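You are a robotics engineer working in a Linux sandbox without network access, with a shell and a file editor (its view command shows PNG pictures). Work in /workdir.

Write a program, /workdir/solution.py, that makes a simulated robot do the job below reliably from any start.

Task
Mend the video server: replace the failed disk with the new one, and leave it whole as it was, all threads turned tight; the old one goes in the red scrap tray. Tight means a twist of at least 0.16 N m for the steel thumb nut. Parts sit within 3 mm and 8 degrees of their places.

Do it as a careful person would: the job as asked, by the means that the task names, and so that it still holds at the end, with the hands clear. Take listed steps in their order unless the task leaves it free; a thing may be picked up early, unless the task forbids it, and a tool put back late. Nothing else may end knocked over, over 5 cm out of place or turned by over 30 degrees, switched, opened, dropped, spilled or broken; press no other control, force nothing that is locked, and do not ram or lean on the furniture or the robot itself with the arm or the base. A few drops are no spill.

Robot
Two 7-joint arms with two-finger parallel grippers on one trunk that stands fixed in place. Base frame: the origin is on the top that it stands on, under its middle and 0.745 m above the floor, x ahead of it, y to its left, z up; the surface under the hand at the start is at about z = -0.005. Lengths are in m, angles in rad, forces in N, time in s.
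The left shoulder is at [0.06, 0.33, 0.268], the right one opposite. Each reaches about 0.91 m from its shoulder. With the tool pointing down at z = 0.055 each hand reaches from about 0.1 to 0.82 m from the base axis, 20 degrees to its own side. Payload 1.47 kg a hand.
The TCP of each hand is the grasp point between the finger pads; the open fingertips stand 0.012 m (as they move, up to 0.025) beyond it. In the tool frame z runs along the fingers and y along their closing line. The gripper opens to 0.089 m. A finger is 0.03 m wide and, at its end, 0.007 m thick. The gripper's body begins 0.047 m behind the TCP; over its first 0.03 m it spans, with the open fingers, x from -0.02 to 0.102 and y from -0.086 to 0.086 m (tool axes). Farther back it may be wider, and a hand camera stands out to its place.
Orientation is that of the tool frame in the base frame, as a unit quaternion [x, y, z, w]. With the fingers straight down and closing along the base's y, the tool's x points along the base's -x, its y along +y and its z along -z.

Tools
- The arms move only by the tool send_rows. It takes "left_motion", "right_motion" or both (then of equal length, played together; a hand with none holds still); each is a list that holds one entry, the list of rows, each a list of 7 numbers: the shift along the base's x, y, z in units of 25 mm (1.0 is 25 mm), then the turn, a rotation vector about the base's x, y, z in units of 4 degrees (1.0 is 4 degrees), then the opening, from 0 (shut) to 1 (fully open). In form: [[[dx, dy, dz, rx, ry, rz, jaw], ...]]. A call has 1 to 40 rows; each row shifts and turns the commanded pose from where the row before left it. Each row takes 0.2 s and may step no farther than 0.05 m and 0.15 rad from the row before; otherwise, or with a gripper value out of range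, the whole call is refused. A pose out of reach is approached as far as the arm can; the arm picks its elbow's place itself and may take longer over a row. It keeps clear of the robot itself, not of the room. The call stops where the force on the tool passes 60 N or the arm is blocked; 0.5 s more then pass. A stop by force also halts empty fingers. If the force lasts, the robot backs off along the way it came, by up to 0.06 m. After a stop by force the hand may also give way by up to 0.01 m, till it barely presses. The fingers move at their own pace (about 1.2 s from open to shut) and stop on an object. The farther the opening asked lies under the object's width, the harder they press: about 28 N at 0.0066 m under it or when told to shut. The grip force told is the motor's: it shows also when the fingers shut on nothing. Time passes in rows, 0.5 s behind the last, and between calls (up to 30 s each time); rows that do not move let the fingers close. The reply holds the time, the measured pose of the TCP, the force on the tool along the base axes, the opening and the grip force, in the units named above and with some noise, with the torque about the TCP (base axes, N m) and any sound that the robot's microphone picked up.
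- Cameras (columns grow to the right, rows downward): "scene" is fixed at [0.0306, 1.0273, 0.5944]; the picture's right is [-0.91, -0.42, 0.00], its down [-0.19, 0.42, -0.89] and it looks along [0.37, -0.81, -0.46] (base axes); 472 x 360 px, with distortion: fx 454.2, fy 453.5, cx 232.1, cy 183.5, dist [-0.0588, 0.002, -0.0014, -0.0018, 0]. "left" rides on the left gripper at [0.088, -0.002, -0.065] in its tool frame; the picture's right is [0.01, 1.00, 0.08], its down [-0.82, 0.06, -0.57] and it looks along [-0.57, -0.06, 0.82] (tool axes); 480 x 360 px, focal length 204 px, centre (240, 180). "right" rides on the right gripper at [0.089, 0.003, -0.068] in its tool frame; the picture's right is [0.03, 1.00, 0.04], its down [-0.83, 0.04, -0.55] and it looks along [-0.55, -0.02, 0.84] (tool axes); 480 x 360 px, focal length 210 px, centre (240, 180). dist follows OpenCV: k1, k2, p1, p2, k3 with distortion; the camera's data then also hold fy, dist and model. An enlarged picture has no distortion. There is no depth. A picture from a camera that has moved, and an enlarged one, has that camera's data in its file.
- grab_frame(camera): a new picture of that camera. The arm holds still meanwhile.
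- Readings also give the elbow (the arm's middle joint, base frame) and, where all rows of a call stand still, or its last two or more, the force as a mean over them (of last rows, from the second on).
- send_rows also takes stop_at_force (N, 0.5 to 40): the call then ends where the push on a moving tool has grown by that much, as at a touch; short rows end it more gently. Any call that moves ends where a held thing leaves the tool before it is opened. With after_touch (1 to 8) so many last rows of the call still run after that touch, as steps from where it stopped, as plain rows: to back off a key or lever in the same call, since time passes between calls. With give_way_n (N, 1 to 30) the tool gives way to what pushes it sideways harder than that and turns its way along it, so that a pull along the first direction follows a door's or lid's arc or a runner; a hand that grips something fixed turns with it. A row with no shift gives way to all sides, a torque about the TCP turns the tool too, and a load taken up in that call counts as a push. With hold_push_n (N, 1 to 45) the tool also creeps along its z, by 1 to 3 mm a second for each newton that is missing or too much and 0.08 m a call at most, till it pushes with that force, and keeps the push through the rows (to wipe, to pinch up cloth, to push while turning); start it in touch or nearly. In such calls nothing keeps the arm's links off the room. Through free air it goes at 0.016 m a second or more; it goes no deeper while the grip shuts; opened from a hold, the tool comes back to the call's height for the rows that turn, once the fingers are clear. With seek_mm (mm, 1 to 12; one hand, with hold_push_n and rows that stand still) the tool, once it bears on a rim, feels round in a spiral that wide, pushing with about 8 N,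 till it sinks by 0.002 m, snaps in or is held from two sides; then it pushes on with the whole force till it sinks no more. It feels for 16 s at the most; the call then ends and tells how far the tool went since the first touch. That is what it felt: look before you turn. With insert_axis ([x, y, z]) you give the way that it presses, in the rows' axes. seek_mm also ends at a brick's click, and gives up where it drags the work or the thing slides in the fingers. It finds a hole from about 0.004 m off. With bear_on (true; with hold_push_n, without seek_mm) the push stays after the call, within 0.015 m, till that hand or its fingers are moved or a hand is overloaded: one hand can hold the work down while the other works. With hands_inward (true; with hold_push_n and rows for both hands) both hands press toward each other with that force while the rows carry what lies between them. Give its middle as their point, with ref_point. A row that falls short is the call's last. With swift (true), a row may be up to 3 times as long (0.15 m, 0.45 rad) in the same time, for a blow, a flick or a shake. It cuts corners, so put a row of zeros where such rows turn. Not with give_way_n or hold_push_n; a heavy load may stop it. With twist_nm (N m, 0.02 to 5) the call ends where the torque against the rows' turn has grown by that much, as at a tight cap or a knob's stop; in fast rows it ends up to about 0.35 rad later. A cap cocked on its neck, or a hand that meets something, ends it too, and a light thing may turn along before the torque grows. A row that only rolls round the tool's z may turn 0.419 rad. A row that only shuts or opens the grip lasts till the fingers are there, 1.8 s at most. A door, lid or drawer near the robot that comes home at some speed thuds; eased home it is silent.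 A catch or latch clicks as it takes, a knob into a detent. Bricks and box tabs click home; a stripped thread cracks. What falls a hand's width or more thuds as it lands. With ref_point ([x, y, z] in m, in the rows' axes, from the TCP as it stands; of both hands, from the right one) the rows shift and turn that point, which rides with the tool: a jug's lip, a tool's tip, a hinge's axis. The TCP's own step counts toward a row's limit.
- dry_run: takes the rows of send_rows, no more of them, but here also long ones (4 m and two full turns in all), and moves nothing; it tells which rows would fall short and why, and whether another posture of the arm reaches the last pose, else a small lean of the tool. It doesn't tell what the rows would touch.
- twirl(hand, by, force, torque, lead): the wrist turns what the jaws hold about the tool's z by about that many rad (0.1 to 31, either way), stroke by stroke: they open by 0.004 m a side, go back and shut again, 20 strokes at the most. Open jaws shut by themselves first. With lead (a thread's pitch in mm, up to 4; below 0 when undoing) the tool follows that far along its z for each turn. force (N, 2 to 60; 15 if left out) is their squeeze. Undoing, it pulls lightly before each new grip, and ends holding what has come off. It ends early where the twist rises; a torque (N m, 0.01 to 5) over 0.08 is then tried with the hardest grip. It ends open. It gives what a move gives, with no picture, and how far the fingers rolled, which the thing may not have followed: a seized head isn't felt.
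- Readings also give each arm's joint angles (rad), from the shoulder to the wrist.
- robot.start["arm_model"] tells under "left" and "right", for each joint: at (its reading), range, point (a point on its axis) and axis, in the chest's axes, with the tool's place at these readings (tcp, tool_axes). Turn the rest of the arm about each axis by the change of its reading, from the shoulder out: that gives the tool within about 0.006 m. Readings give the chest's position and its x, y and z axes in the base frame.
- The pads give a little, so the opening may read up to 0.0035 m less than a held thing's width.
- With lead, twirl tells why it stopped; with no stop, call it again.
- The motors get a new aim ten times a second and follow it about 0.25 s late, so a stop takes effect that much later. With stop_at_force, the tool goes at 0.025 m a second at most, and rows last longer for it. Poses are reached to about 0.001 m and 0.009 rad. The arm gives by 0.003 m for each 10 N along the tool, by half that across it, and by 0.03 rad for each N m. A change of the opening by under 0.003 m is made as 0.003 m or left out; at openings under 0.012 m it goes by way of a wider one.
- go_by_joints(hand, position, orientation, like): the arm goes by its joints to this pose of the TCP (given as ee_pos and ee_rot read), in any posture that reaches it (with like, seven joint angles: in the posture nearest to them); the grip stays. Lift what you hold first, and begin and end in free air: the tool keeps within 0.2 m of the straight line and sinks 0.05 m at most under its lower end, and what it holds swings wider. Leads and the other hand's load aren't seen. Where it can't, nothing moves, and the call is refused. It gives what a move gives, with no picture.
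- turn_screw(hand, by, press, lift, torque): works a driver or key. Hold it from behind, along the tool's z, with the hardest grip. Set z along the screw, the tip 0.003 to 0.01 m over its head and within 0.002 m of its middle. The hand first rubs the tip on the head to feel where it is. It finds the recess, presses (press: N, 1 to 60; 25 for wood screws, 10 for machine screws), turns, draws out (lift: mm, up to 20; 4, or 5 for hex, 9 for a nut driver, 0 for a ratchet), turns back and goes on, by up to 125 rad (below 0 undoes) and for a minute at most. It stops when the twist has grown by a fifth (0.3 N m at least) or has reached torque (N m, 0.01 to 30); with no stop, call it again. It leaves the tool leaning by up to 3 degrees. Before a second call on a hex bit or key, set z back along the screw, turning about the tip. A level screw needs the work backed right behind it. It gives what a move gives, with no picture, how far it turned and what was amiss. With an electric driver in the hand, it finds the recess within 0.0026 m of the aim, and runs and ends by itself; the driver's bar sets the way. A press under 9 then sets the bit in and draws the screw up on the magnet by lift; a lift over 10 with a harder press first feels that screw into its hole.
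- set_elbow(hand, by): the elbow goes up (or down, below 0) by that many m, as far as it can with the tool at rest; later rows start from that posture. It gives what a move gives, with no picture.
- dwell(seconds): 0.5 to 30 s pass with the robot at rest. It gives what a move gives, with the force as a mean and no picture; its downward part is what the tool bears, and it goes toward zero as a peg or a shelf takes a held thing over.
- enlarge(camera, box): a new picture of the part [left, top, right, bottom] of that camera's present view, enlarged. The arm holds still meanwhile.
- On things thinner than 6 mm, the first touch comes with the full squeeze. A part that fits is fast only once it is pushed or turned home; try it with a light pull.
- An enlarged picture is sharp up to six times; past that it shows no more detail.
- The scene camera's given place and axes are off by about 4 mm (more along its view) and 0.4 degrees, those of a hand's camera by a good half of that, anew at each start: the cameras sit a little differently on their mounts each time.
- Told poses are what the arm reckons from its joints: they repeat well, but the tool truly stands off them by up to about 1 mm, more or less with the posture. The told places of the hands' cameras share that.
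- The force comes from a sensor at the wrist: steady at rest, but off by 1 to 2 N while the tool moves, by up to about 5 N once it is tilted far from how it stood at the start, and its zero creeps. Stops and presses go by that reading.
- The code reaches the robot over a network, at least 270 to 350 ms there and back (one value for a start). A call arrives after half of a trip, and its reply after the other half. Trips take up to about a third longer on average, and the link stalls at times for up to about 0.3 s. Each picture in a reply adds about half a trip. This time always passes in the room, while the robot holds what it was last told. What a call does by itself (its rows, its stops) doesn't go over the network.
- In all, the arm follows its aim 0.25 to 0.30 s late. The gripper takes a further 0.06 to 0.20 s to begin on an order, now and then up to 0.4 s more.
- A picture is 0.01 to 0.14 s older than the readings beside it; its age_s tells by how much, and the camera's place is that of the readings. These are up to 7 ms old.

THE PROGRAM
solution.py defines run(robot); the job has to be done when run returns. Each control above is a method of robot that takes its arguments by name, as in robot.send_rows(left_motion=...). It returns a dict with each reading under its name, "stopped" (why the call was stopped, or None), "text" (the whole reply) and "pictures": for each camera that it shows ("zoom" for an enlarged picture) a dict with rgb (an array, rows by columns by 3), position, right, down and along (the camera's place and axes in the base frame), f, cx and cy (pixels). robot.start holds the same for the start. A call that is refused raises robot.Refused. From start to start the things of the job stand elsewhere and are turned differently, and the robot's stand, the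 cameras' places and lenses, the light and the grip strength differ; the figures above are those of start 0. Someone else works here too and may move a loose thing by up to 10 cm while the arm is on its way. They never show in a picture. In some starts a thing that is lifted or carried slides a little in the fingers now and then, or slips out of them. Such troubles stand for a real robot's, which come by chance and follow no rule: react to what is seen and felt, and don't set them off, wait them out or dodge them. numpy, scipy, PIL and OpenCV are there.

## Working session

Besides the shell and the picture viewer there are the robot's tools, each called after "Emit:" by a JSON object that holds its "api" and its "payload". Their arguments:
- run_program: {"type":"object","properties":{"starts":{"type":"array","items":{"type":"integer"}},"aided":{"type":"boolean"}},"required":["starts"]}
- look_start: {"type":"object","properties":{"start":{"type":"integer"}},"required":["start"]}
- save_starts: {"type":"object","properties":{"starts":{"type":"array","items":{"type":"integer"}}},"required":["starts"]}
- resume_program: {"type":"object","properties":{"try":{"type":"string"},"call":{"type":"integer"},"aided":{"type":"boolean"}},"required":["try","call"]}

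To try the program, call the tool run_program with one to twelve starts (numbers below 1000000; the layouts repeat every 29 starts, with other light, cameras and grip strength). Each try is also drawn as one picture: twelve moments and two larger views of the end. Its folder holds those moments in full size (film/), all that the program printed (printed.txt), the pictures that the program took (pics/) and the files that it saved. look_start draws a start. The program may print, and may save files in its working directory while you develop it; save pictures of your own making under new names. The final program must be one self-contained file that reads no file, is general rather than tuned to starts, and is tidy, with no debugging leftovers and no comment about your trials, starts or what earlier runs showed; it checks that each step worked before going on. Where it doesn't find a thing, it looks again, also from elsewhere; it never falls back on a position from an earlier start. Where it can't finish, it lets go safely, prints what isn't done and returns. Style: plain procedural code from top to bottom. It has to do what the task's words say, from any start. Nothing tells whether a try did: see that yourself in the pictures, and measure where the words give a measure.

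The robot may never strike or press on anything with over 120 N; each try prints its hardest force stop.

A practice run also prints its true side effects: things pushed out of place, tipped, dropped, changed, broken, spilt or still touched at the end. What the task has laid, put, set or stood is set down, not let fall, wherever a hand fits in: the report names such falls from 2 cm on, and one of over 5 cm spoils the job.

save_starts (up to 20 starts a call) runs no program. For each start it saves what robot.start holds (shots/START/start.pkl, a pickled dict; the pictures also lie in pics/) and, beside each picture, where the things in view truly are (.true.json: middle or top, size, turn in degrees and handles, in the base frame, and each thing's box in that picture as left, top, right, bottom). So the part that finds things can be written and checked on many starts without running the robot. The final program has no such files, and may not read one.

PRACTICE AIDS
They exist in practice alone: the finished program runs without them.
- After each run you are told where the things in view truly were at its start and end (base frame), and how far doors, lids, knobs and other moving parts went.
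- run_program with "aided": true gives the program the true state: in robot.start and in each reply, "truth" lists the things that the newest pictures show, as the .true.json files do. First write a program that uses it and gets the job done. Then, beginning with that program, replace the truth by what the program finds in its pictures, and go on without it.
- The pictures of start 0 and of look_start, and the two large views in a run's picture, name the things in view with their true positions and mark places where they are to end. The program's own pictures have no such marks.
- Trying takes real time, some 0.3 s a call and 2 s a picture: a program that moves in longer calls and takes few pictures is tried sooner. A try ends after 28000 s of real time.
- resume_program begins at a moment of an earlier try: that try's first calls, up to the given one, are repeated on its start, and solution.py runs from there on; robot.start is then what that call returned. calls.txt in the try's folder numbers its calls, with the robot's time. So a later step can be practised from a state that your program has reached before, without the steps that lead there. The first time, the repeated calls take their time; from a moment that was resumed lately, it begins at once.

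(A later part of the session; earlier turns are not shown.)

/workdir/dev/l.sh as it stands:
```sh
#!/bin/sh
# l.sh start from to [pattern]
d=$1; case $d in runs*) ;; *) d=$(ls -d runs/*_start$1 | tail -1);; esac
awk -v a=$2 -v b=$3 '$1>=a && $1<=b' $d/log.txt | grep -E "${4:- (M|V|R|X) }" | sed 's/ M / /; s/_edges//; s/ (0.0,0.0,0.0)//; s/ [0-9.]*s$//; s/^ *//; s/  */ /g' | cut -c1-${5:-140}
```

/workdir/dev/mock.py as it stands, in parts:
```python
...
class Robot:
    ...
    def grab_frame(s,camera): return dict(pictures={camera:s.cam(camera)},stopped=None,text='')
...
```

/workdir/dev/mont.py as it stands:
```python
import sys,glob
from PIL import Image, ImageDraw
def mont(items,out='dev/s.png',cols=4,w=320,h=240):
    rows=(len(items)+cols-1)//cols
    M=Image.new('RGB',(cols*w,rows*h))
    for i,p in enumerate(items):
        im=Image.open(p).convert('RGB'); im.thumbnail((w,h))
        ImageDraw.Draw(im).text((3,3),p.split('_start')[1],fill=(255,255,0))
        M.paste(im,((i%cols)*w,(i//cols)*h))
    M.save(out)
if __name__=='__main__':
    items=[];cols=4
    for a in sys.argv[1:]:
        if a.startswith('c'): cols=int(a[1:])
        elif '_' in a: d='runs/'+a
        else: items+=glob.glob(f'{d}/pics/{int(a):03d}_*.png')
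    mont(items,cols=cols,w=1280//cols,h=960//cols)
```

Emit:
{"api": "run_program", "payload": {"starts": [2037,2038,2039,2040,2041,2042,2043,2044,2045,2046,2047,2048]}}

```text
start 2037: the program ran to its end; ended at 900 s after 315 calls; force stops 0; side effects: none; picture: runs/054_start2037/film.png
truly, at the start (base frame, m): server lid middle [0.327, -0.014, 0.201], turned -97.0 degrees; new disk middle [0.314, -0.192, 0.088], turned 87.0 degrees; steel thumb nut middle [0.338, 0.079, 0.2], turned -97.0 degrees; steel thumb nut middle [0.316, -0.108, 0.2], turned -97.0 degrees; red scrap tray top [0.312, -0.345, 0.008], turned 89.0 degrees; video server middle [0.327, -0.014, 0.103], turned -97.0 degrees; red scrap tray middle [0.312, -0.345, 0.021], turned 89.0 degrees; grey kitting board middle [0.324, -0.002, 0.019], turned -93.0 degrees; green kitting board middle [0.509, -0.013, 0.733], turned -93.0 degrees; server leaflet middle [0.632, 0.333, 0.126], turned -96.0 degrees
truly, at the end (base frame, m): server lid middle [0.328, -0.014, 0.201], turned -97.0 degrees; steel thumb nut middle [0.338, 0.079, 0.2], turned -34.0 degrees; steel thumb nut middle [0.317, -0.107, 0.2], turned -35.0 degrees; failed disk middle [0.312, -0.348, 0.092], turned -90.0 degrees; red scrap tray top [0.312, -0.345, 0.008], turned 89.0 degrees; red scrap tray middle [0.312, -0.345, 0.021], turned 89.0 degrees; video server middle [0.327, -0.014, 0.103], turned -97.0 degrees; server leaflet middle [0.632, 0.333, 0.126], turned -96.0 degrees; teal t-shirt middle [0.474, -0.617, 0.039], its own corners (two of the hem, then the upper outer ends) [[0.466, -0.746, 0.0], [0.452, -0.604, -0.001], [0.595, -0.723, -0.001], [0.409, -0.689, -0.001]], the middle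 of its top edge [0.513, -0.486, 0.002], 13% lying open
The server is mended.

start 2038: the program ran to its end; ended at 869 s after 325 calls; force stops 0; side effects: none; picture: runs/054_start2038/film.png
truly, at the start (base frame, m): server lid middle [0.385, 0.125, 0.206], turned -96.0 degrees; new disk middle [0.368, -0.081, 0.094], turned 85.0 degrees; steel thumb nut middle [0.395, 0.218, 0.205], turned -96.0 degrees; steel thumb nut middle [0.375, 0.031, 0.205], turned -96.0 degrees; red scrap tray top [0.369, -0.209, 0.013], turned 86.0 degrees; video server middle [0.385, 0.125, 0.109], turned -96.0 degrees; relay middle [0.441, -0.112, 0.753], turned -95.0 degrees; grey kitting board middle [0.383, 0.108, 0.024], turned -95.0 degrees; red scrap tray middle [0.369, -0.209, 0.026], turned 86.0 degrees; terminal block middle [0.484, 0.301, 0.752], turned -95.0 degrees; green kitting board middle [0.568, 0.093, 0.739], turned -95.0 degrees; terminal block middle [0.487, 0.338, 0.752], turned -95.0 degrees; steel power box middle [0.568, 0.093, 0.777], turned -95.0 degrees; terminal block middle [0.49, 0.375, 0.752], turned -95.0 degrees
truly, at the end (base frame, m): server lid middle [0.385, 0.126, 0.206], turned -96.0 degrees; steel thumb nut middle [0.395, 0.218, 0.205], turned -26.0 degrees; steel thumb nut middle [0.375, 0.031, 0.205], turned -36.0 degrees; failed disk middle [0.367, -0.211, 0.097], turned -95.0 degrees; red scrap tray top [0.369, -0.209, 0.013], turned 86.0 degrees; red scrap tray middle [0.369, -0.209, 0.026], turned 86.0 degrees; teal t-shirt middle [0.519, -0.51, 0.044], its own corners (two of the hem, then the upper outer ends) [[0.508, -0.638, 0.004], [0.497, -0.497, 0.004], [0.637, -0.619, 0.004], [0.452, -0.581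, 0.004]], the middle of its top edge [0.561, -0.381, 0.007], 13% lying open; grey tote middle [0.54, -0.511, 0.042], turned -5.0 degrees; video server middle [0.385, 0.125, 0.108], turned -96.0 degrees
The server is mended.

start 2039: the program ran to its end; ended at 904 s after 310 calls; force stops 0; side effects: none; picture: runs/054_start2039/film.png
truly, at the start (base frame, m): server lid middle [0.355, 0.08, 0.2], turned -79.0 degrees; new disk middle [0.366, -0.109, 0.088], turned 96.0 degrees; steel thumb nut middle [0.337, 0.172, 0.199], turned -79.0 degrees; steel thumb nut middle [0.374, -0.013, 0.199], turned -79.0 degrees; red scrap tray top [0.394, -0.229, 0.007], turned 102.0 degrees; video server middle [0.355, 0.08, 0.103], turned -79.0 degrees; grey kitting board middle [0.345, 0.08, 0.018], turned -84.0 degrees
truly, at the end (base frame, m): server lid middle [0.356, 0.079, 0.2], turned -79.0 degrees; steel thumb nut middle [0.337, 0.172, 0.199], turned -1.0 degrees; steel thumb nut middle [0.373, -0.013, 0.199], turned -11.0 degrees; failed disk middle [0.394, -0.23, 0.091], turned -78.0 degrees; red scrap tray top [0.394, -0.229, 0.007], turned 102.0 degrees; red scrap tray middle [0.394, -0.229, 0.021], turned 102.0 degrees; server leaflet middle [0.611, 0.411, 0.126], turned -84.0 degrees; teal t-shirt middle [0.594, -0.502, 0.038], its own corners (two of the hem, then the upper outer ends) [[0.607, -0.63, -0.001], [0.57, -0.493, -0.002], [0.731, -0.587, -0.002], [0.542, -0.584, -0.002]], the middle of its top edge [0.611, -0.367, 0.002], 13% lying open
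The server is mended.

start 2040: the program ran to its end; ended at 995 s after 328 calls; force stops 0; side effects: none; picture: runs/054_start2040/film.png
truly, at the start (base frame, m): server lid middle [0.366, 0.12, 0.198], turned -82.0 degrees; new disk middle [0.373, -0.067, 0.086], turned 93.0 degrees; steel thumb nut middle [0.353, 0.213, 0.197], turned -82.0 degrees; steel thumb nut middle [0.38, 0.027, 0.197], turned -82.0 degrees; red scrap tray top [0.382, -0.212, 0.005], turned 93.0 degrees; video server middle [0.366, 0.12, 0.101], turned -82.0 degrees; red scrap tray middle [0.382, -0.212, 0.018], turned 93.0 degrees; grey kitting board middle [0.362, 0.123, 0.016], turned -87.0 degrees
truly, at the end (base frame, m): server lid middle [0.366, 0.122, 0.198], turned -82.0 degrees; steel thumb nut middle [0.353, 0.214, 0.197], turned -15.0 degrees; steel thumb nut middle [0.38, 0.028, 0.197], turned -12.0 degrees; failed disk middle [0.381, -0.21, 0.09], turned -87.0 degrees; red scrap tray top [0.382, -0.212, 0.005], turned 93.0 degrees; red scrap tray middle [0.382, -0.212, 0.018], turned 93.0 degrees; server leaflet middle [0.636, 0.5, 0.124], turned -87.0 degrees; teal t-shirt middle [0.582, -0.47, 0.036], its own corners (two of the hem, then the upper outer ends) [[0.589, -0.599, -0.003], [0.559, -0.46, -0.004], [0.715, -0.562, -0.004], [0.526, -0.55, -0.004]], the middle of its top edge [0.606, -0.336, 0.0], 13% lying open; video server middle [0.367, 0.121, 0.101], turned -82.0 degrees; grey tote middle [0.603, -0.469, 0.034], turned 3.0 degrees
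The server is mended.

start 2041: the program ran to its end; ended at 1081 s after 358 calls; force stops 0; side effects: none; picture: runs/054_start2041/film.png
truly, at the start (base frame, m): server lid middle [0.4, 0.125, 0.198], turned -102.0 degrees; new disk middle [0.379, -0.069, 0.086], turned 87.0 degrees; steel thumb nut middle [0.419, 0.217, 0.197], turned -102.0 degrees; steel thumb nut middle [0.381, 0.033, 0.197], turned -102.0 degrees; red scrap tray top [0.384, -0.204, 0.005], turned 85.0 degrees; video server middle [0.4, 0.125, 0.101], turned -102.0 degrees; terminal block middle [0.487, 0.315, 0.744], turned -93.0 degrees; green kitting board middle [0.575, 0.109, 0.731], turned -93.0 degrees; steel power box middle [0.575, 0.109, 0.769], turned -93.0 degrees; terminal block middle [0.489, 0.352, 0.744], turned -93.0 degrees; terminal block middle [0.492, 0.389, 0.744], turned -93.0 degrees; grey kitting board middle [0.39, 0.12, 0.016], turned -93.0 degrees; terminal block middle [0.494, 0.426, 0.744], turned -93.0 degrees
truly, at the end (base frame, m): server lid middle [0.4, 0.125, 0.198], turned -102.0 degrees; steel thumb nut middle [0.42, 0.217, 0.197], turned -30.0 degrees; steel thumb nut middle [0.382, 0.033, 0.197], turned -31.0 degrees; failed disk middle [0.384, -0.205, 0.09], turned -95.0 degrees; red scrap tray top [0.384, -0.204, 0.005], turned 85.0 degrees; red scrap tray middle [0.384, -0.204, 0.019], turned 85.0 degrees; teal t-shirt middle [0.538, -0.495, 0.036], its own corners (two of the hem, then the upper outer ends) [[0.529, -0.624, -0.003], [0.516, -0.482, -0.004], [0.658, -0.602, -0.004], [0.473, -0.567, -0.004]], the middle of its top edge [0.577, -0.365, 0.0], 13% lying open; grey tote middle [0.559, -0.496,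 0.036], turned -3.0 degrees; video server middle [0.401, 0.125, 0.1], turned -102.0 degrees; server leaflet middle [0.693, 0.435, 0.124], turned -93.0 degrees
fitting the new disk: the new disk slipped out of the fingers
putting on the lid: the lid is not to be seen where it should be
The server is mended.

start 2042: the program ran to its end; ended at 1088 s after 394 calls; force stops 0; side effects: none; picture: runs/054_start2042/film.png
truly, at the start (base frame, m): server lid middle [0.335, 0.141, 0.206], turned -80.0 degrees; new disk middle [0.355, -0.06, 0.093], turned 91.0 degrees; steel thumb nut middle [0.318, 0.233, 0.205], turned -80.0 degrees; steel thumb nut middle [0.352, 0.048, 0.205], turned -80.0 degrees; red scrap tray top [0.364, -0.194, 0.013], turned 82.0 degrees; video server middle [0.335, 0.141, 0.108], turned -80.0 degrees; green kitting board middle [0.537, 0.133, 0.738], turned -89.0 degrees; red scrap tray middle [0.364, -0.194, 0.027], turned 82.0 degrees; grey kitting board middle [0.352, 0.13, 0.024], turned -89.0 degrees
truly, at the end (base frame, m): server lid middle [0.336, 0.141, 0.206], turned -80.0 degrees; steel thumb nut middle [0.319, 0.234, 0.205], turned 119.0 degrees; steel thumb nut middle [0.352, 0.049, 0.205], turned -14.0 degrees; failed disk middle [0.362, -0.192, 0.097], turned -98.0 degrees; red scrap tray top [0.364, -0.194, 0.013], turned 82.0 degrees; red scrap tray middle [0.364, -0.194, 0.027], turned 82.0 degrees; teal t-shirt middle [0.545, -0.472, 0.043], its own corners (two of the hem, then the upper outer ends) [[0.547, -0.601, 0.004], [0.522, -0.461, 0.004], [0.673, -0.57, 0.004], [0.486, -0.549, 0.004]], the middle of its top edge [0.575, -0.339, 0.007], 13% lying open; server leaflet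 middle [0.64, 0.493, 0.132], turned -88.0 degrees; video server middle [0.336, 0.141, 0.108], turned -80.0 degrees; grey tote middle [0.566, -0.471, 0.041], turned 1.0 degrees; terminal block middle [0.431, 0.517, 0.751], turned -89.0 degrees
taking off the left nut: the left nut slipped out of the fingers
The server is mended.

start 2043: the program ran to its end; ended at 942 s after 350 calls; force stops 0; side effects: none; picture: runs/054_start2043/film.png
truly, at the start (base frame, m): server lid middle [0.34, 0.094, 0.205], turned -85.0 degrees; new disk middle [0.356, -0.096, 0.092], turned 95.0 degrees; steel thumb nut middle [0.333, 0.187, 0.204], turned -85.0 degrees; steel thumb nut middle [0.348, 0.0, 0.204], turned -85.0 degrees; red scrap tray top [0.386, -0.221, 0.012], turned 91.0 degrees; video server middle [0.34, 0.094, 0.107], turned -85.0 degrees; grey kitting board middle [0.34, 0.094, 0.023], turned -85.0 degrees; red scrap tray middle [0.386, -0.221, 0.026], turned 91.0 degrees
truly, at the end (base frame, m): server lid middle [0.34, 0.094, 0.205], turned -85.0 degrees; steel thumb nut middle [0.332, 0.187, 0.204], turned 172.0 degrees; steel thumb nut middle [0.348, 0.0, 0.204], turned -19.0 degrees; failed disk middle [0.386, -0.221, 0.096], turned -90.0 degrees; red scrap tray top [0.386, -0.221, 0.012], turned 91.0 degrees; red scrap tray middle [0.386, -0.221, 0.026], turned 91.0 degrees; server leaflet middle [0.606, 0.442, 0.13], turned -83.0 degrees; teal t-shirt middle [0.574, -0.495, 0.043], its own corners (two of the hem, then the upper outer ends) [[0.584, -0.623, 0.004], [0.55, -0.485, 0.003], [0.708, -0.583, 0.003], [0.519, -0.575, 0.003]], the middle of its top edge [0.594, -0.36, 0.006], 13% lying open; grey tote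 middle [0.594, -0.493, 0.044], turned 5.0 degrees
The server is mended.

start 2044: the program ran to its end; ended at 950 s after 346 calls; force stops 0; side effects: none; picture: runs/054_start2044/film.png
truly, at the start (base frame, m): server lid middle [0.33, 0.089, 0.2], turned -99.0 degrees; new disk middle [0.363, -0.098, 0.087], turned 95.0 degrees; steel thumb nut middle [0.345, 0.182, 0.199], turned -99.0 degrees; steel thumb nut middle [0.316, -0.004, 0.199], turned -99.0 degrees; red scrap tray top [0.376, -0.232, 0.007], turned 92.0 degrees; video server middle [0.33, 0.089, 0.102], turned -99.0 degrees; relay middle [0.44, -0.116, 0.747], turned -85.0 degrees; brass thumb nut middle [0.446, -0.186, 0.741], turned -85.0 degrees; terminal block middle [0.415, 0.298, 0.745], turned -85.0 degrees; grey kitting board middle [0.347, 0.091, 0.018], turned -85.0 degrees; steel power box middle [0.531, 0.107, 0.77], turned -85.0 degrees; green kitting board middle [0.531, 0.107, 0.732], turned -85.0 degrees; terminal block middle [0.412, 0.335, 0.745], turned -85.0 degrees; terminal block middle [0.409, 0.372, 0.745], turned -85.0 degrees; terminal block middle [0.406, 0.409, 0.745], turned -85.0 degrees; terminal block middle [0.402, 0.445, 0.745], turned -85.0 degrees
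truly, at the end (base frame, m): server lid middle [0.33, 0.089, 0.2], turned -99.0 degrees; steel thumb nut middle [0.345, 0.182, 0.199], turned -9.0 degrees; steel thumb nut middle [0.316, -0.004, 0.199], turned -138.0 degrees; failed disk middle [0.377, -0.234, 0.091], turned -90.0 degrees; red scrap tray top [0.376, -0.232, 0.007], turned 92.0 degrees; red scrap tray middle [0.376, -0.232, 0.021], turned 92.0 degrees; server leaflet middle [0.599, 0.466, 0.125], turned -87.0 degrees; teal t-shirt middle [0.582, -0.496, 0.038], its own corners (two of the hem, then the upper outer ends) [[0.592, -0.625, -0.002], [0.558, -0.487, -0.002], [0.716, -0.585, -0.002], [0.528, -0.577, -0.002]], the middle of its top edge [0.602, -0.362, 0.001], 13% lying open; terminal block middle [0.399, 0.482, 0.745], turned -85.0 degrees; terminal block middle [0.402, 0.445, 0.745], turned -85.0 degrees; terminal block middle [0.406, 0.409, 0.745], turned -85.0 degrees; terminal block middle [0.409, 0.372, 0.745], turned -85.0 degrees; terminal block middle [0.412, 0.335, 0.745], turned -85.0 degrees
screwing on the left nut: the left nut slid in the fingers
The server is mended.

start 2045: the program ran to its end; ended at 897 s after 320 calls; force stops 1, the hardest at 60 N; side effects: none; picture: runs/054_start2045/film.png
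truly, at the start (base frame, m): server lid middle [0.354, 0.074, 0.204], turned -89.0 degrees; new disk middle [0.329, -0.109, 0.091], turned 85.0 degrees; steel thumb nut middle [0.352, 0.168, 0.203], turned -89.0 degrees; steel thumb nut middle [0.355, -0.02, 0.203], turned -89.0 degrees; red scrap tray top [0.315, -0.253, 0.011], turned 85.0 degrees; video server middle [0.354, 0.074, 0.106], turned -89.0 degrees; red scrap tray middle [0.315, -0.253, 0.025], turned 85.0 degrees; grey kitting board middle [0.347, 0.08, 0.022], turned -95.0 degrees
truly, at the end (base frame, m): server lid middle [0.353, 0.074, 0.204], turned -89.0 degrees; steel thumb nut middle [0.353, 0.168, 0.203], turned -138.0 degrees; failed disk middle [0.314, -0.254, 0.095], turned -95.0 degrees; red scrap tray top [0.315, -0.253, 0.011], turned 85.0 degrees; red scrap tray middle [0.315, -0.253, 0.025], turned 85.0 degrees; teal t-shirt middle [0.473, -0.54, 0.042], its own corners (two of the hem, then the upper outer ends) [[0.46, -0.668, 0.002], [0.451, -0.526, 0.002], [0.59, -0.651, 0.002], [0.405, -0.61, 0.002]], the middle of its top edge [0.517, -0.411, 0.005], 13% lying open; grey tote middle [0.494, -0.541, 0.043], turned -5.0 degrees; server leaflet middle [0.659, 0.33, 0.129], turned -94.0 degrees
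The server is mended.

start 2046: the program ran to its end; ended at 855 s after 316 calls; force stops 0; side effects: none; picture: runs/054_start2046/film.png
truly, at the start (base frame, m): server lid middle [0.372, 0.143, 0.204], turned -81.0 degrees; new disk middle [0.395, -0.068, 0.091], turned 96.0 degrees; steel thumb nut middle [0.358, 0.236, 0.203], turned -81.0 degrees; steel thumb nut middle [0.387, 0.05, 0.203], turned -81.0 degrees; red scrap tray top [0.423, -0.19, 0.011], turned 86.0 degrees; video server middle [0.372, 0.143, 0.106], turned -81.0 degrees
truly, at the end (base frame, m): server lid middle [0.373, 0.143, 0.204], turned -81.0 degrees; steel thumb nut middle [0.359, 0.236, 0.203], turned -12.0 degrees; steel thumb nut middle [0.387, 0.05, 0.203], turned -16.0 degrees; failed disk middle [0.422, -0.19, 0.096], turned -94.0 degrees; red scrap tray top [0.423, -0.19, 0.011], turned 86.0 degrees; red scrap tray middle [0.423, -0.19, 0.025], turned 86.0 degrees; server leaflet middle [0.628, 0.471, 0.13], turned -87.0 degrees; video server middle [0.373, 0.143, 0.106], turned -81.0 degrees; teal t-shirt middle [0.624, -0.461, 0.042], its own corners (two of the hem, then the upper outer ends) [[0.637, -0.589, 0.003], [0.6, -0.452, 0.002], [0.761, -0.545, 0.002], [0.572, -0.543, 0.002]], the middle of its top edge [0.641, -0.325, 0.005], 13% lying open
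The server is mended.

start 2047: the program ran to its end; ended at 886 s after 316 calls; force stops 0; side effects: none; picture: runs/054_start2047/film.png
truly, at the start (base frame, m): server lid middle [0.295, 0.066, 0.199], turned -89.0 degrees; new disk middle [0.299, -0.124, 0.087], turned 91.0 degrees; steel thumb nut middle [0.293, 0.16, 0.198], turned -89.0 degrees; steel thumb nut middle [0.297, -0.028, 0.198], turned -89.0 degrees; red scrap tray top [0.302, -0.269, 0.006], turned 91.0 degrees; video server middle [0.295, 0.066, 0.102], turned -89.0 degrees; grey kitting board middle [0.295, 0.066, 0.017], turned -89.0 degrees; red scrap tray middle [0.302, -0.269, 0.021], turned 91.0 degrees; server leaflet middle [0.578, 0.383, 0.125], turned -91.0 degrees
truly, at the end (base frame, m): server lid middle [0.296, 0.066, 0.199], turned -89.0 degrees; steel thumb nut middle [0.293, 0.16, 0.198], turned -14.0 degrees; failed disk middle [0.302, -0.269, 0.091], turned -89.0 degrees; red scrap tray top [0.302, -0.269, 0.006], turned 91.0 degrees; red scrap tray middle [0.302, -0.269, 0.021], turned 91.0 degrees; server leaflet middle [0.578, 0.383, 0.125], turned -91.0 degrees; teal t-shirt middle [0.492, -0.535, 0.037], its own corners (two of the hem, then the upper outer ends) [[0.494, -0.664, -0.002], [0.469, -0.524, -0.002], [0.621, -0.632, -0.003], [0.433, -0.613, -0.003]], the middle of its top edge [0.521, -0.402, 0.001], 13% lying open; grey tote middle [0.513, -0.535, 0.038], turned 1.0 degrees
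The server is mended.

start 2048: the program ran to its end; ended at 883 s after 327 calls; force stops 0; side effects: pressed on wallx- with the arm or base; picture: runs/054_start2048/film.png
truly, at the start (base frame, m): server lid middle [0.297, 0.167, 0.198], turned -85.0 degrees; new disk middle [0.313, -0.009, 0.086], turned 94.0 degrees; steel thumb nut middle [0.289, 0.261, 0.197], turned -79.0 degrees; steel thumb nut middle [0.305, 0.073, 0.197], turned -85.0 degrees; red scrap tray top [0.323, -0.154, 0.005], turned 94.0 degrees; teal t-shirt middle [0.525, -0.411, 0.036], its own corners (two of the hem, then the upper outer ends) [[0.533, -0.539, -0.003], [0.502, -0.401, -0.004], [0.658, -0.501, -0.004], [0.47, -0.491, -0.004]], the middle of its top edge [0.548, -0.276, 0.0], 13% lying open; grey tote middle [0.546, -0.409, 0.034], turned 4.0 degrees; video server middle [0.297, 0.167, 0.101], turned -85.0 degrees; grey kitting board middle [0.299, 0.181, 0.016], turned -86.0 degrees
truly, at the end (base frame, m): server lid middle [0.298, 0.168, 0.198], turned -85.0 degrees; steel thumb nut middle [0.289, 0.261, 0.197], turned -9.0 degrees; steel thumb nut middle [0.306, 0.074, 0.197], turned -18.0 degrees; failed disk middle [0.32, -0.15, 0.09], turned -86.0 degrees; red scrap tray top [0.323, -0.154, 0.005], turned 94.0 degrees; server leaflet middle [0.568, 0.535, 0.124], turned -88.0 degrees; teal t-shirt middle [0.525, -0.411, 0.036], its own corners (two of the hem, then the upper outer ends) [[0.533, -0.539, -0.003], [0.502, -0.401, -0.004], [0.658, -0.501, -0.004], [0.47, -0.491, -0.004]], the middle of its top edge [0.548, -0.276, 0.0], 13% lying open; red scrap tray middle [0.323, -0.154, 0.019], turned 94.0 degrees; grey tote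 middle [0.546, -0.409, 0.034], turned 4.0 degrees; video server middle [0.298, 0.167, 0.101], turned -85.0 degrees
parking the right hand: the right hand did not get where it was sent
parking the right hand: the right hand did not get where it was sent
parking the right hand: the right hand did not get where it was sent
The server is mended.
```

```bash
cd /workdir; cat runs/054_start2048/printed.txt; sed -n 1,40p runs/054_start2048/calls.txt | tr '\n' ';'; echo; cat dev/peek.py; sh dev/l.sh runs/047_start2019 0 30 " M " 110
```

```text
parking the right hand: the right hand did not get where it was sent
parking the right hand: the right hand did not get where it was sent
parking the right hand: the right hand did not get where it was sent
The server is mended.
1 1.2 s send_rows;2 4.5 s send_rows;3 5.6 s send_rows;4 9.5 s send_rows;5 11.4 s send_rows;6 12.4 s send_rows;7 12.8 s grab_frame;8 15.7 s send_rows;9 16.0 s enlarge;10 20.4 s send_rows;11 20.7 s enlarge;12 24.9 s send_rows;13 25.3 s enlarge;14 26.9 s send_rows;15 27.2 s enlarge;16 29.0 s send_rows;17 30.8 s send_rows;18 34.0 s send_rows;19 35.1 s send_rows;20 36.2 s send_rows;21 37.3 s send_rows;22 38.6 s send_rows;23 41.1 s send_rows;24 44.1 s send_rows;25 45.2 s send_rows;26 46.3 s send_rows;27 47.5 s send_rows;28 52.3 s send_rows;29 54.7 s send_rows;30 57.1 s send_rows;31 58.2 s send_rows;32 65.3 s send_rows;33 65.7 s grab_frame;34 68.5 s send_rows;35 68.9 s enlarge;36 73.2 s send_rows;37 73.6 s enlarge;38 77.9 s send_rows;39 78.2 s enlarge;40 79.7 s send_rows;
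def run(robot):
    for line in robot.start["text"].split("\n"):
        if not line.startswith(("chest", "right", "left_el")):
            print(line)
    robot.grab_frame(camera="left")
    robot.grab_frame(camera="scene")
0 0 l make_arm (293.7,258.7,393.0) F(-0.2,-0.1,0.1) T0.00 w88.8 
0 0 r make_arm (327.2,-330.1,393.0) (360.0,0.0,0.0) F(-0.2,0.0,0.0) T0.00 w88.8 
1 1 l move<duck (294.2,258.5,365.0) (0.0,0.1,0.0) F(0.2,-0.1,0.1) T0.01 w88.8 
2 9 l move<travel (320.0,480.2,330.2) (270.0,-0.1,-0.1) F(0.0,-0.4,0.1) T0.00 w88.8 
3 10 r move<duck (327.0,-330.2,364.5) (360.0,0.0,0.0) F(0.1,-0.1,0.2) T0.01 w88.8 
4 13 r move<travel (335.2,50.0,364.7) (359.0,0.1,-0.1) F(-0.2,0.0,0.2) T-0.01 w88.8 
6 15 r move<travel (304.3,73.5,255.2) (363.6,0.1,-0.3) F(0.1,0.0,0.2) T0.00 w50.1 
8 20 r move<travel (303.9,73.3,255.2) (238.8,-0.1,0.1) F(0.3,-0.2,0.0) T0.00 w50.1 
10 24 r move<travel (279.1,128.6,255.0) (113.6,-0.0,0.2) F(0.1,-0.3,-0.1) T0.00 w50.1 
12 26 r move<travel (303.5,72.0,255.0) (113.8,-0.1,0.1) F(-0.1,0.3,-0.4) T0.01 w50.1 
14 28 r move<travel (305.5,72.8,255.1) (113.8,-0.0,0.2) F(-0.1,0.3,-0.2) T0.00 w0.0 
15 30 r lower<travel (305.6,72.9,245.3) (113.8,-0.0,0.2) F(-0.1,0.0,0.1) T0.01 w0.0 
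16 34 r lower<land (305.0,72.6,224.8) (113.8,-0.0,0.2) F(-0.3,-0.7,0.8) T0.01 w0.0 STOP 15
17 35 r land<feel_level (305.0,72.7,224.8) (113.8,-0.0,0.2) F(-0.3,-0.7,2.5) T0.00 w0.0 
18 36 r move<rise (305.1,73.2,245.2) (113.8,-0.0,0.2) F(0.2,0.3,-0.4) T0.00 w0.0 
19 37 r move<rise (305.0,72.6,255.2) (113.8,-0.0,0.2) F(0.1,0.1,-0.1) T0.00 w0.0 
20 38 r move<travel (332.3,111.3,255.2) (113.8,0.1,0.2) F(0.2,0.0,0.2) T0.00 w0.0 
21 41 r lower<travel (332.1,110.4,222.7) (113.8,0.1,0.1) F(0.3,0.3,-0.1) T0.00 w0.0 
22 44 r lower<land (332.6,110.6,208.7) (113.8,0.1,0.1) F(-0.1,-0.3,0.6) T0.01 w0.0 STOP 10
23 44 r land<feel_level (332.7,110.7,208.6) (113.8,0.1,0.1) F(0.1,-0.2,2.0) T0.01 w0.0 
24 46 r move<rise (331.8,110.4,228.5) (113.8,0.1,0.1) F(0.0,-0.1,0.0) T0.01 w0.0 
25 47 r move<rise (332.0,110.4,254.6) (113.7,0.1,0.1) F(0.2,-0.1,-0.1) T0.00 w0.0 
26 50 r move<travel (320.2,-340.1,329.9) (90.2,-0.2,-0.1) F(-0.2,0.4,0.1) T0.01 w0.0 
27 57 l move<travel (334.5,166.9,365.4) (24.2,-0.4,0.0) F(0.0,0.1,-0.1) T0.00 w88.8 
29 60 l move<travel (287.6,262.3,255.1) (38.5,0.0,-0.4) F(0.0,-0.5,0.1) T0.00 w50.1 
```

View /workdir/runs/054_start2048/film.png

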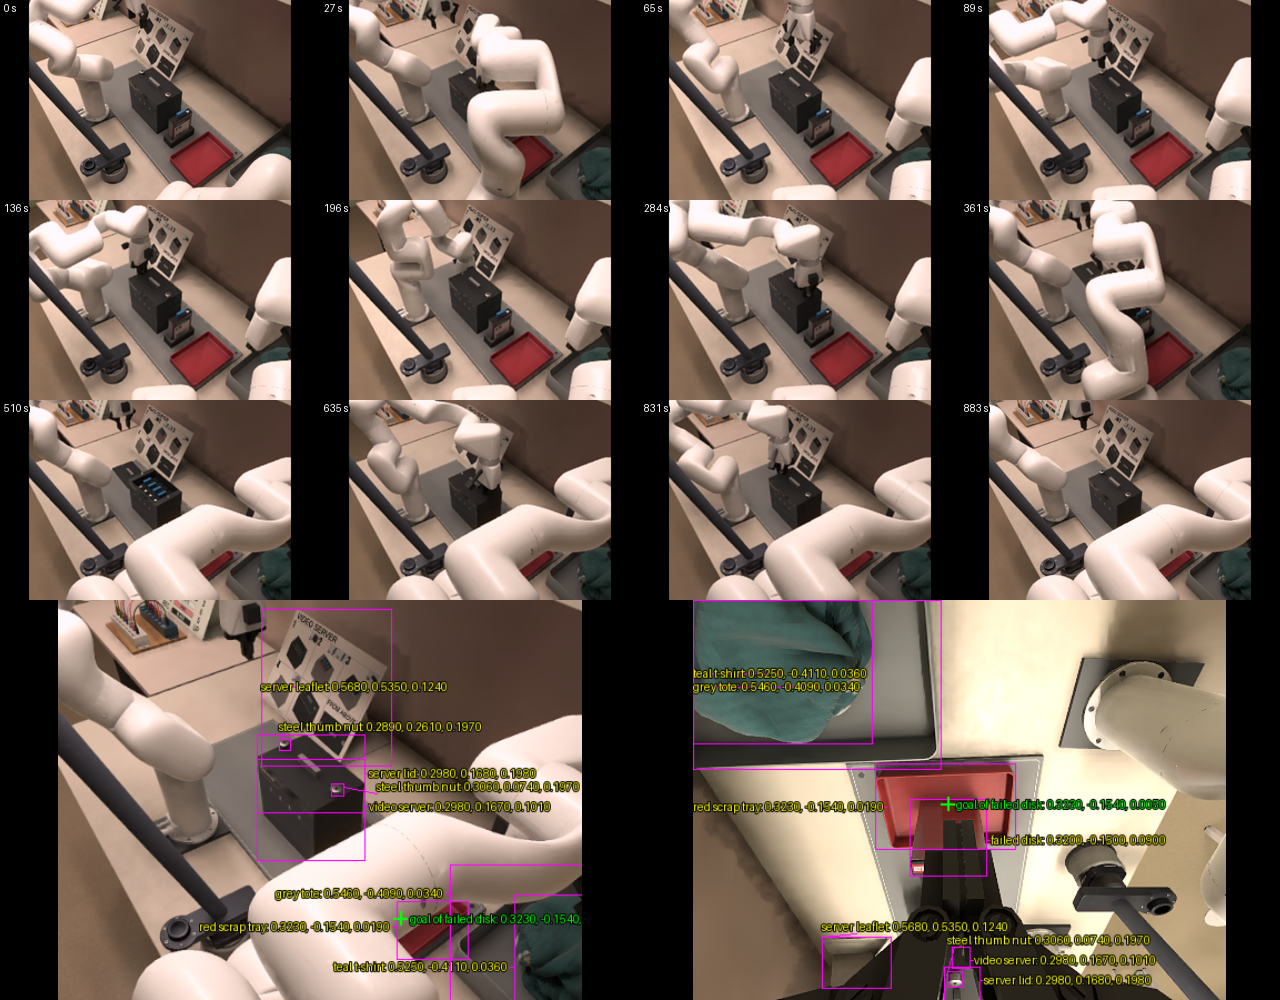

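View /workdir/runs/054_start2045/film.png

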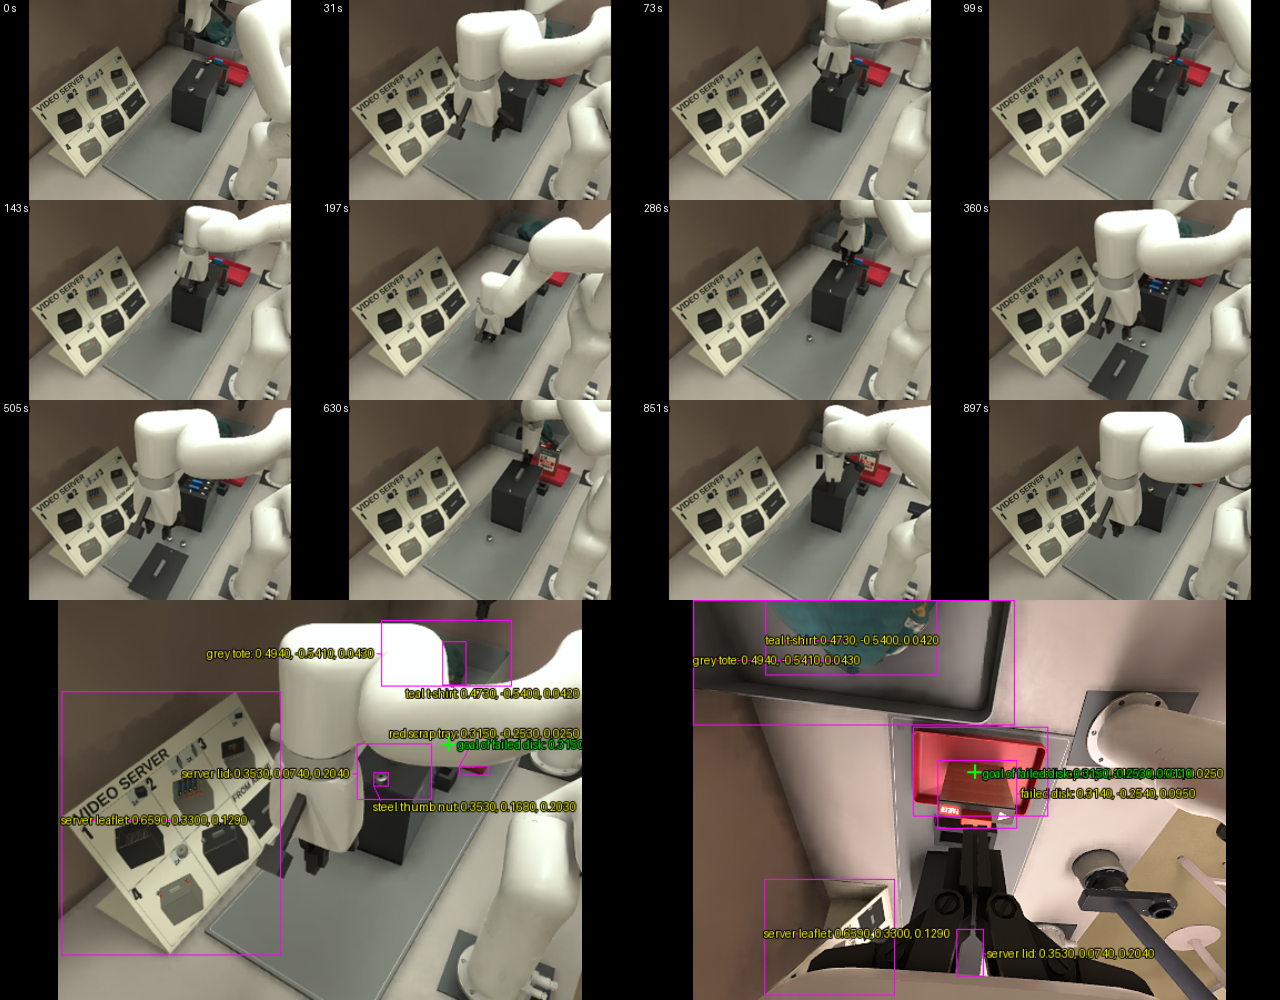

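```bash
cd /workdir; cat > solution.py <<'EOF'
def run(robot):
    for line in robot.start["text"].split("\n"):
        if not line.startswith(("chest", "left_w", "left_f", "left_g", "right_g", "right_f")):
            print(line[:260])
    robot.grab_frame(camera="right")
    robot.grab_frame(camera="left")
    robot.grab_frame(camera="scene")
EOF
```

```text
(no output)
```

Emit:
{"api": "resume_program", "payload": {"try": "054_start2048", "call": 27}}

```text
start 2048: the program ran to its end; ended at 49 s after 3 calls; force stops 0; side effects: none; picture: runs/055_start2048/film.png
truly, at the start (base frame, m): server lid middle [0.297, 0.167, 0.198], turned -85.0 degrees; new disk middle [0.313, -0.009, 0.086], turned 94.0 degrees; steel thumb nut middle [0.289, 0.261, 0.197], turned -79.0 degrees; steel thumb nut middle [0.305, 0.073, 0.197], turned -85.0 degrees; red scrap tray top [0.323, -0.154, 0.005], turned 94.0 degrees; teal t-shirt middle [0.525, -0.411, 0.036], its own corners (two of the hem, then the upper outer ends) [[0.533, -0.539, -0.003], [0.502, -0.401, -0.004], [0.658, -0.501, -0.004], [0.47, -0.491, -0.004]], the middle of its top edge [0.548, -0.276, 0.0], 13% lying open; grey tote middle [0.546, -0.409, 0.034], turned 4.0 degrees; video server middle [0.297, 0.167, 0.101], turned -85.0 degrees; grey kitting board middle [0.299, 0.181, 0.016], turned -86.0 degrees
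truly, at the end (base frame, m): server lid middle [0.297, 0.167, 0.198], turned -85.0 degrees; new disk middle [0.313, -0.009, 0.086], turned 94.0 degrees; steel thumb nut middle [0.289, 0.261, 0.197], turned -79.0 degrees; steel thumb nut middle [0.305, 0.073, 0.197], turned -85.0 degrees; red scrap tray top [0.323, -0.154, 0.005], turned 94.0 degrees; video server middle [0.297, 0.167, 0.101], turned -85.0 degrees; grey kitting board middle [0.299, 0.181, 0.016], turned -86.0 degrees; server leaflet middle [0.568, 0.535, 0.124], turned -88.0 degrees; red scrap tray middle [0.323, -0.154, 0.019], turned 94.0 degrees
time_s: 47.5
left_ee_pos: [0.3202, 0.4797, 0.3354]
left_ee_rot: [0.707, 0.707, 0.001, 0.001]
left_joint angles: [-0.532, -0.609, 0.005, 2.278, 0.005, 1.47, 1.044]
left_elbow: [-0.047, 0.266, 0.5379]
right_ee_pos: [0.3317, 0.1125, 0.2583]
right_ee_rot: [0.839, -0.544, 0.002, 0.0]
right_wrist_force: [0.2, 0.4, -0.5]
right_joint angles: [1.909, 0.251, -0.99, 1.77, 0.218, 1.241, 2.014]
right_elbow: [0.0682, -0.2211, 0.5451]
right joints allow a turn about the tool's z of: [1.571, -5.061]
```

Emit:
{"api": "resume_program", "payload": {"try": "054_start2048", "call": 28}}

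```text
start 2048: the program ran to its end; ended at 54 s after 3 calls; force stops 0; side effects: none; picture: runs/056_start2048/film.png
truly, at the start (base frame, m): server lid middle [0.297, 0.167, 0.198], turned -85.0 degrees; new disk middle [0.313, -0.009, 0.086], turned 94.0 degrees; steel thumb nut middle [0.289, 0.261, 0.197], turned -79.0 degrees; steel thumb nut middle [0.305, 0.073, 0.197], turned -85.0 degrees; red scrap tray top [0.323, -0.154, 0.005], turned 94.0 degrees; teal t-shirt middle [0.525, -0.411, 0.036], its own corners (two of the hem, then the upper outer ends) [[0.533, -0.539, -0.003], [0.502, -0.401, -0.004], [0.658, -0.501, -0.004], [0.47, -0.491, -0.004]], the middle of its top edge [0.548, -0.276, 0.0], 13% lying open; grey tote middle [0.546, -0.409, 0.034], turned 4.0 degrees; video server middle [0.297, 0.167, 0.101], turned -85.0 degrees; grey kitting board middle [0.299, 0.181, 0.016], turned -86.0 degrees
truly, at the end (base frame, m): server lid middle [0.297, 0.167, 0.198], turned -85.0 degrees; new disk middle [0.313, -0.009, 0.086], turned 94.0 degrees; steel thumb nut middle [0.289, 0.261, 0.197], turned -79.0 degrees; steel thumb nut middle [0.305, 0.073, 0.197], turned -85.0 degrees; red scrap tray top [0.323, -0.154, 0.005], turned 94.0 degrees; red scrap tray middle [0.323, -0.154, 0.019], turned 94.0 degrees; server leaflet middle [0.568, 0.535, 0.124], turned -88.0 degrees; teal t-shirt middle [0.525, -0.411, 0.036], its own corners (two of the hem, then the upper outer ends) [[0.533, -0.539, -0.003], [0.502, -0.401, -0.004], [0.658, -0.501, -0.004], [0.47, -0.491, -0.004]], the middle of its top edge [0.548, -0.276, 0.0], 13% lying open; video server middle [0.297, 0.167, 0.101], turned -85.0 degrees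; grey tote middle [0.546, -0.409, 0.034], turned 4.0 degrees
time_s: 52.3
left_ee_pos: [0.3201, 0.4799, 0.3354]
left_ee_rot: [0.707, 0.707, 0.001, 0.001]
left_joint angles: [-0.532, -0.609, 0.005, 2.278, 0.005, 1.47, 1.044]
left_elbow: [-0.047, 0.266, 0.5379]
right_ee_pos: [0.3244, -0.2556, 0.3214]
right_ee_rot: [0.734, -0.679, -0.001, -0.007]
right_wrist_force: [0.2, 0.2, 0.2]
right_joint angles: [1.346, -1.005, -0.63, 2.342, -0.524, 1.674, 2.398]
right_elbow: [0.0402, -0.5561, 0.4611]
right joints allow a turn about the tool's z of: [2.793, -6.283]
the right forearm leant on something, up to 120 N
hardest press of base, trunk or arm so far: 120 N
stops so far: 1
stopped in row 12 (right hand): the arm was blocked (forearm on something outside); the commanded pose is now the measured one
```

Emit:
{"api": "resume_program", "payload": {"try": "054_start2048", "call": 31}}

```text
start 2048: the program ran to its end; ended at 60 s after 3 calls; force stops 0; side effects: pressed on wallx- with the arm or base; picture: runs/057_start2048/film.png
truly, at the start (base frame, m): server lid middle [0.297, 0.167, 0.198], turned -85.0 degrees; new disk middle [0.313, -0.009, 0.086], turned 94.0 degrees; steel thumb nut middle [0.289, 0.261, 0.197], turned -79.0 degrees; steel thumb nut middle [0.305, 0.073, 0.197], turned -85.0 degrees; red scrap tray top [0.323, -0.154, 0.005], turned 94.0 degrees; teal t-shirt middle [0.525, -0.411, 0.036], its own corners (two of the hem, then the upper outer ends) [[0.533, -0.539, -0.003], [0.502, -0.401, -0.004], [0.658, -0.501, -0.004], [0.47, -0.491, -0.004]], the middle of its top edge [0.548, -0.276, 0.0], 13% lying open; grey tote middle [0.546, -0.409, 0.034], turned 4.0 degrees; video server middle [0.297, 0.167, 0.101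], turned -85.0 degrees; grey kitting board middle [0.299, 0.181, 0.016], turned -86.0 degrees
truly, at the end (base frame, m): server lid middle [0.297, 0.167, 0.198], turned -85.0 degrees; new disk middle [0.313, -0.009, 0.086], turned 94.0 degrees; steel thumb nut middle [0.289, 0.261, 0.197], turned -79.0 degrees; steel thumb nut middle [0.305, 0.073, 0.197], turned -85.0 degrees; red scrap tray top [0.323, -0.154, 0.005], turned 94.0 degrees; server leaflet middle [0.568, 0.535, 0.124], turned -88.0 degrees; teal t-shirt middle [0.525, -0.411, 0.036], its own corners (two of the hem, then the upper outer ends) [[0.533, -0.539, -0.003], [0.502, -0.401, -0.004], [0.658, -0.501, -0.004], [0.47, -0.491, -0.004]], the middle of its top edge [0.548, -0.276, 0.0], 13% lying open; red scrap tray middle [0.323, -0.154, 0.019], turned 94.0 degrees; grey tote middle [0.546, -0.409, 0.034], turned 4.0 degrees; video server middle [0.297, 0.167, 0.101], turned -85.0 degrees
time_s: 58.2
left_ee_pos: [0.3201, 0.48, 0.3353]
left_ee_rot: [0.707, 0.707, 0.001, 0.001]
left_joint angles: [-0.532, -0.609, 0.005, 2.278, 0.005, 1.47, 1.044]
left_elbow: [-0.047, 0.267, 0.5379]
right_ee_pos: [0.32, -0.3398, 0.3324]
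right_ee_rot: [0.709, -0.705, 0.002, -0.013]
right_wrist_force: [0.0, 0.2, 0.0]
right_joint angles: [1.079, -1.08, -0.602, 2.337, -0.534, 1.744, 2.215]
right_elbow: [-0.0258, -0.5541, 0.4441]
right joints allow a turn about the tool's z of: [3.142, -5.934]
the right forearm leant on something, up to 18 N
hardest press of base, trunk or arm so far: 132 N
stops so far: 3
```

```bash
cd /workdir; cp old/solution_final_054.py solution.py; python3 - <<'EOF'
import glob,sys; sys.path.insert(0,'dev')
from mont import mont
mont(sorted(glob.glob('runs/05[5-7]_start2048/pics/*.png')),cols=3,w=426,h=320)
EOF
```

```text
(no output)
```

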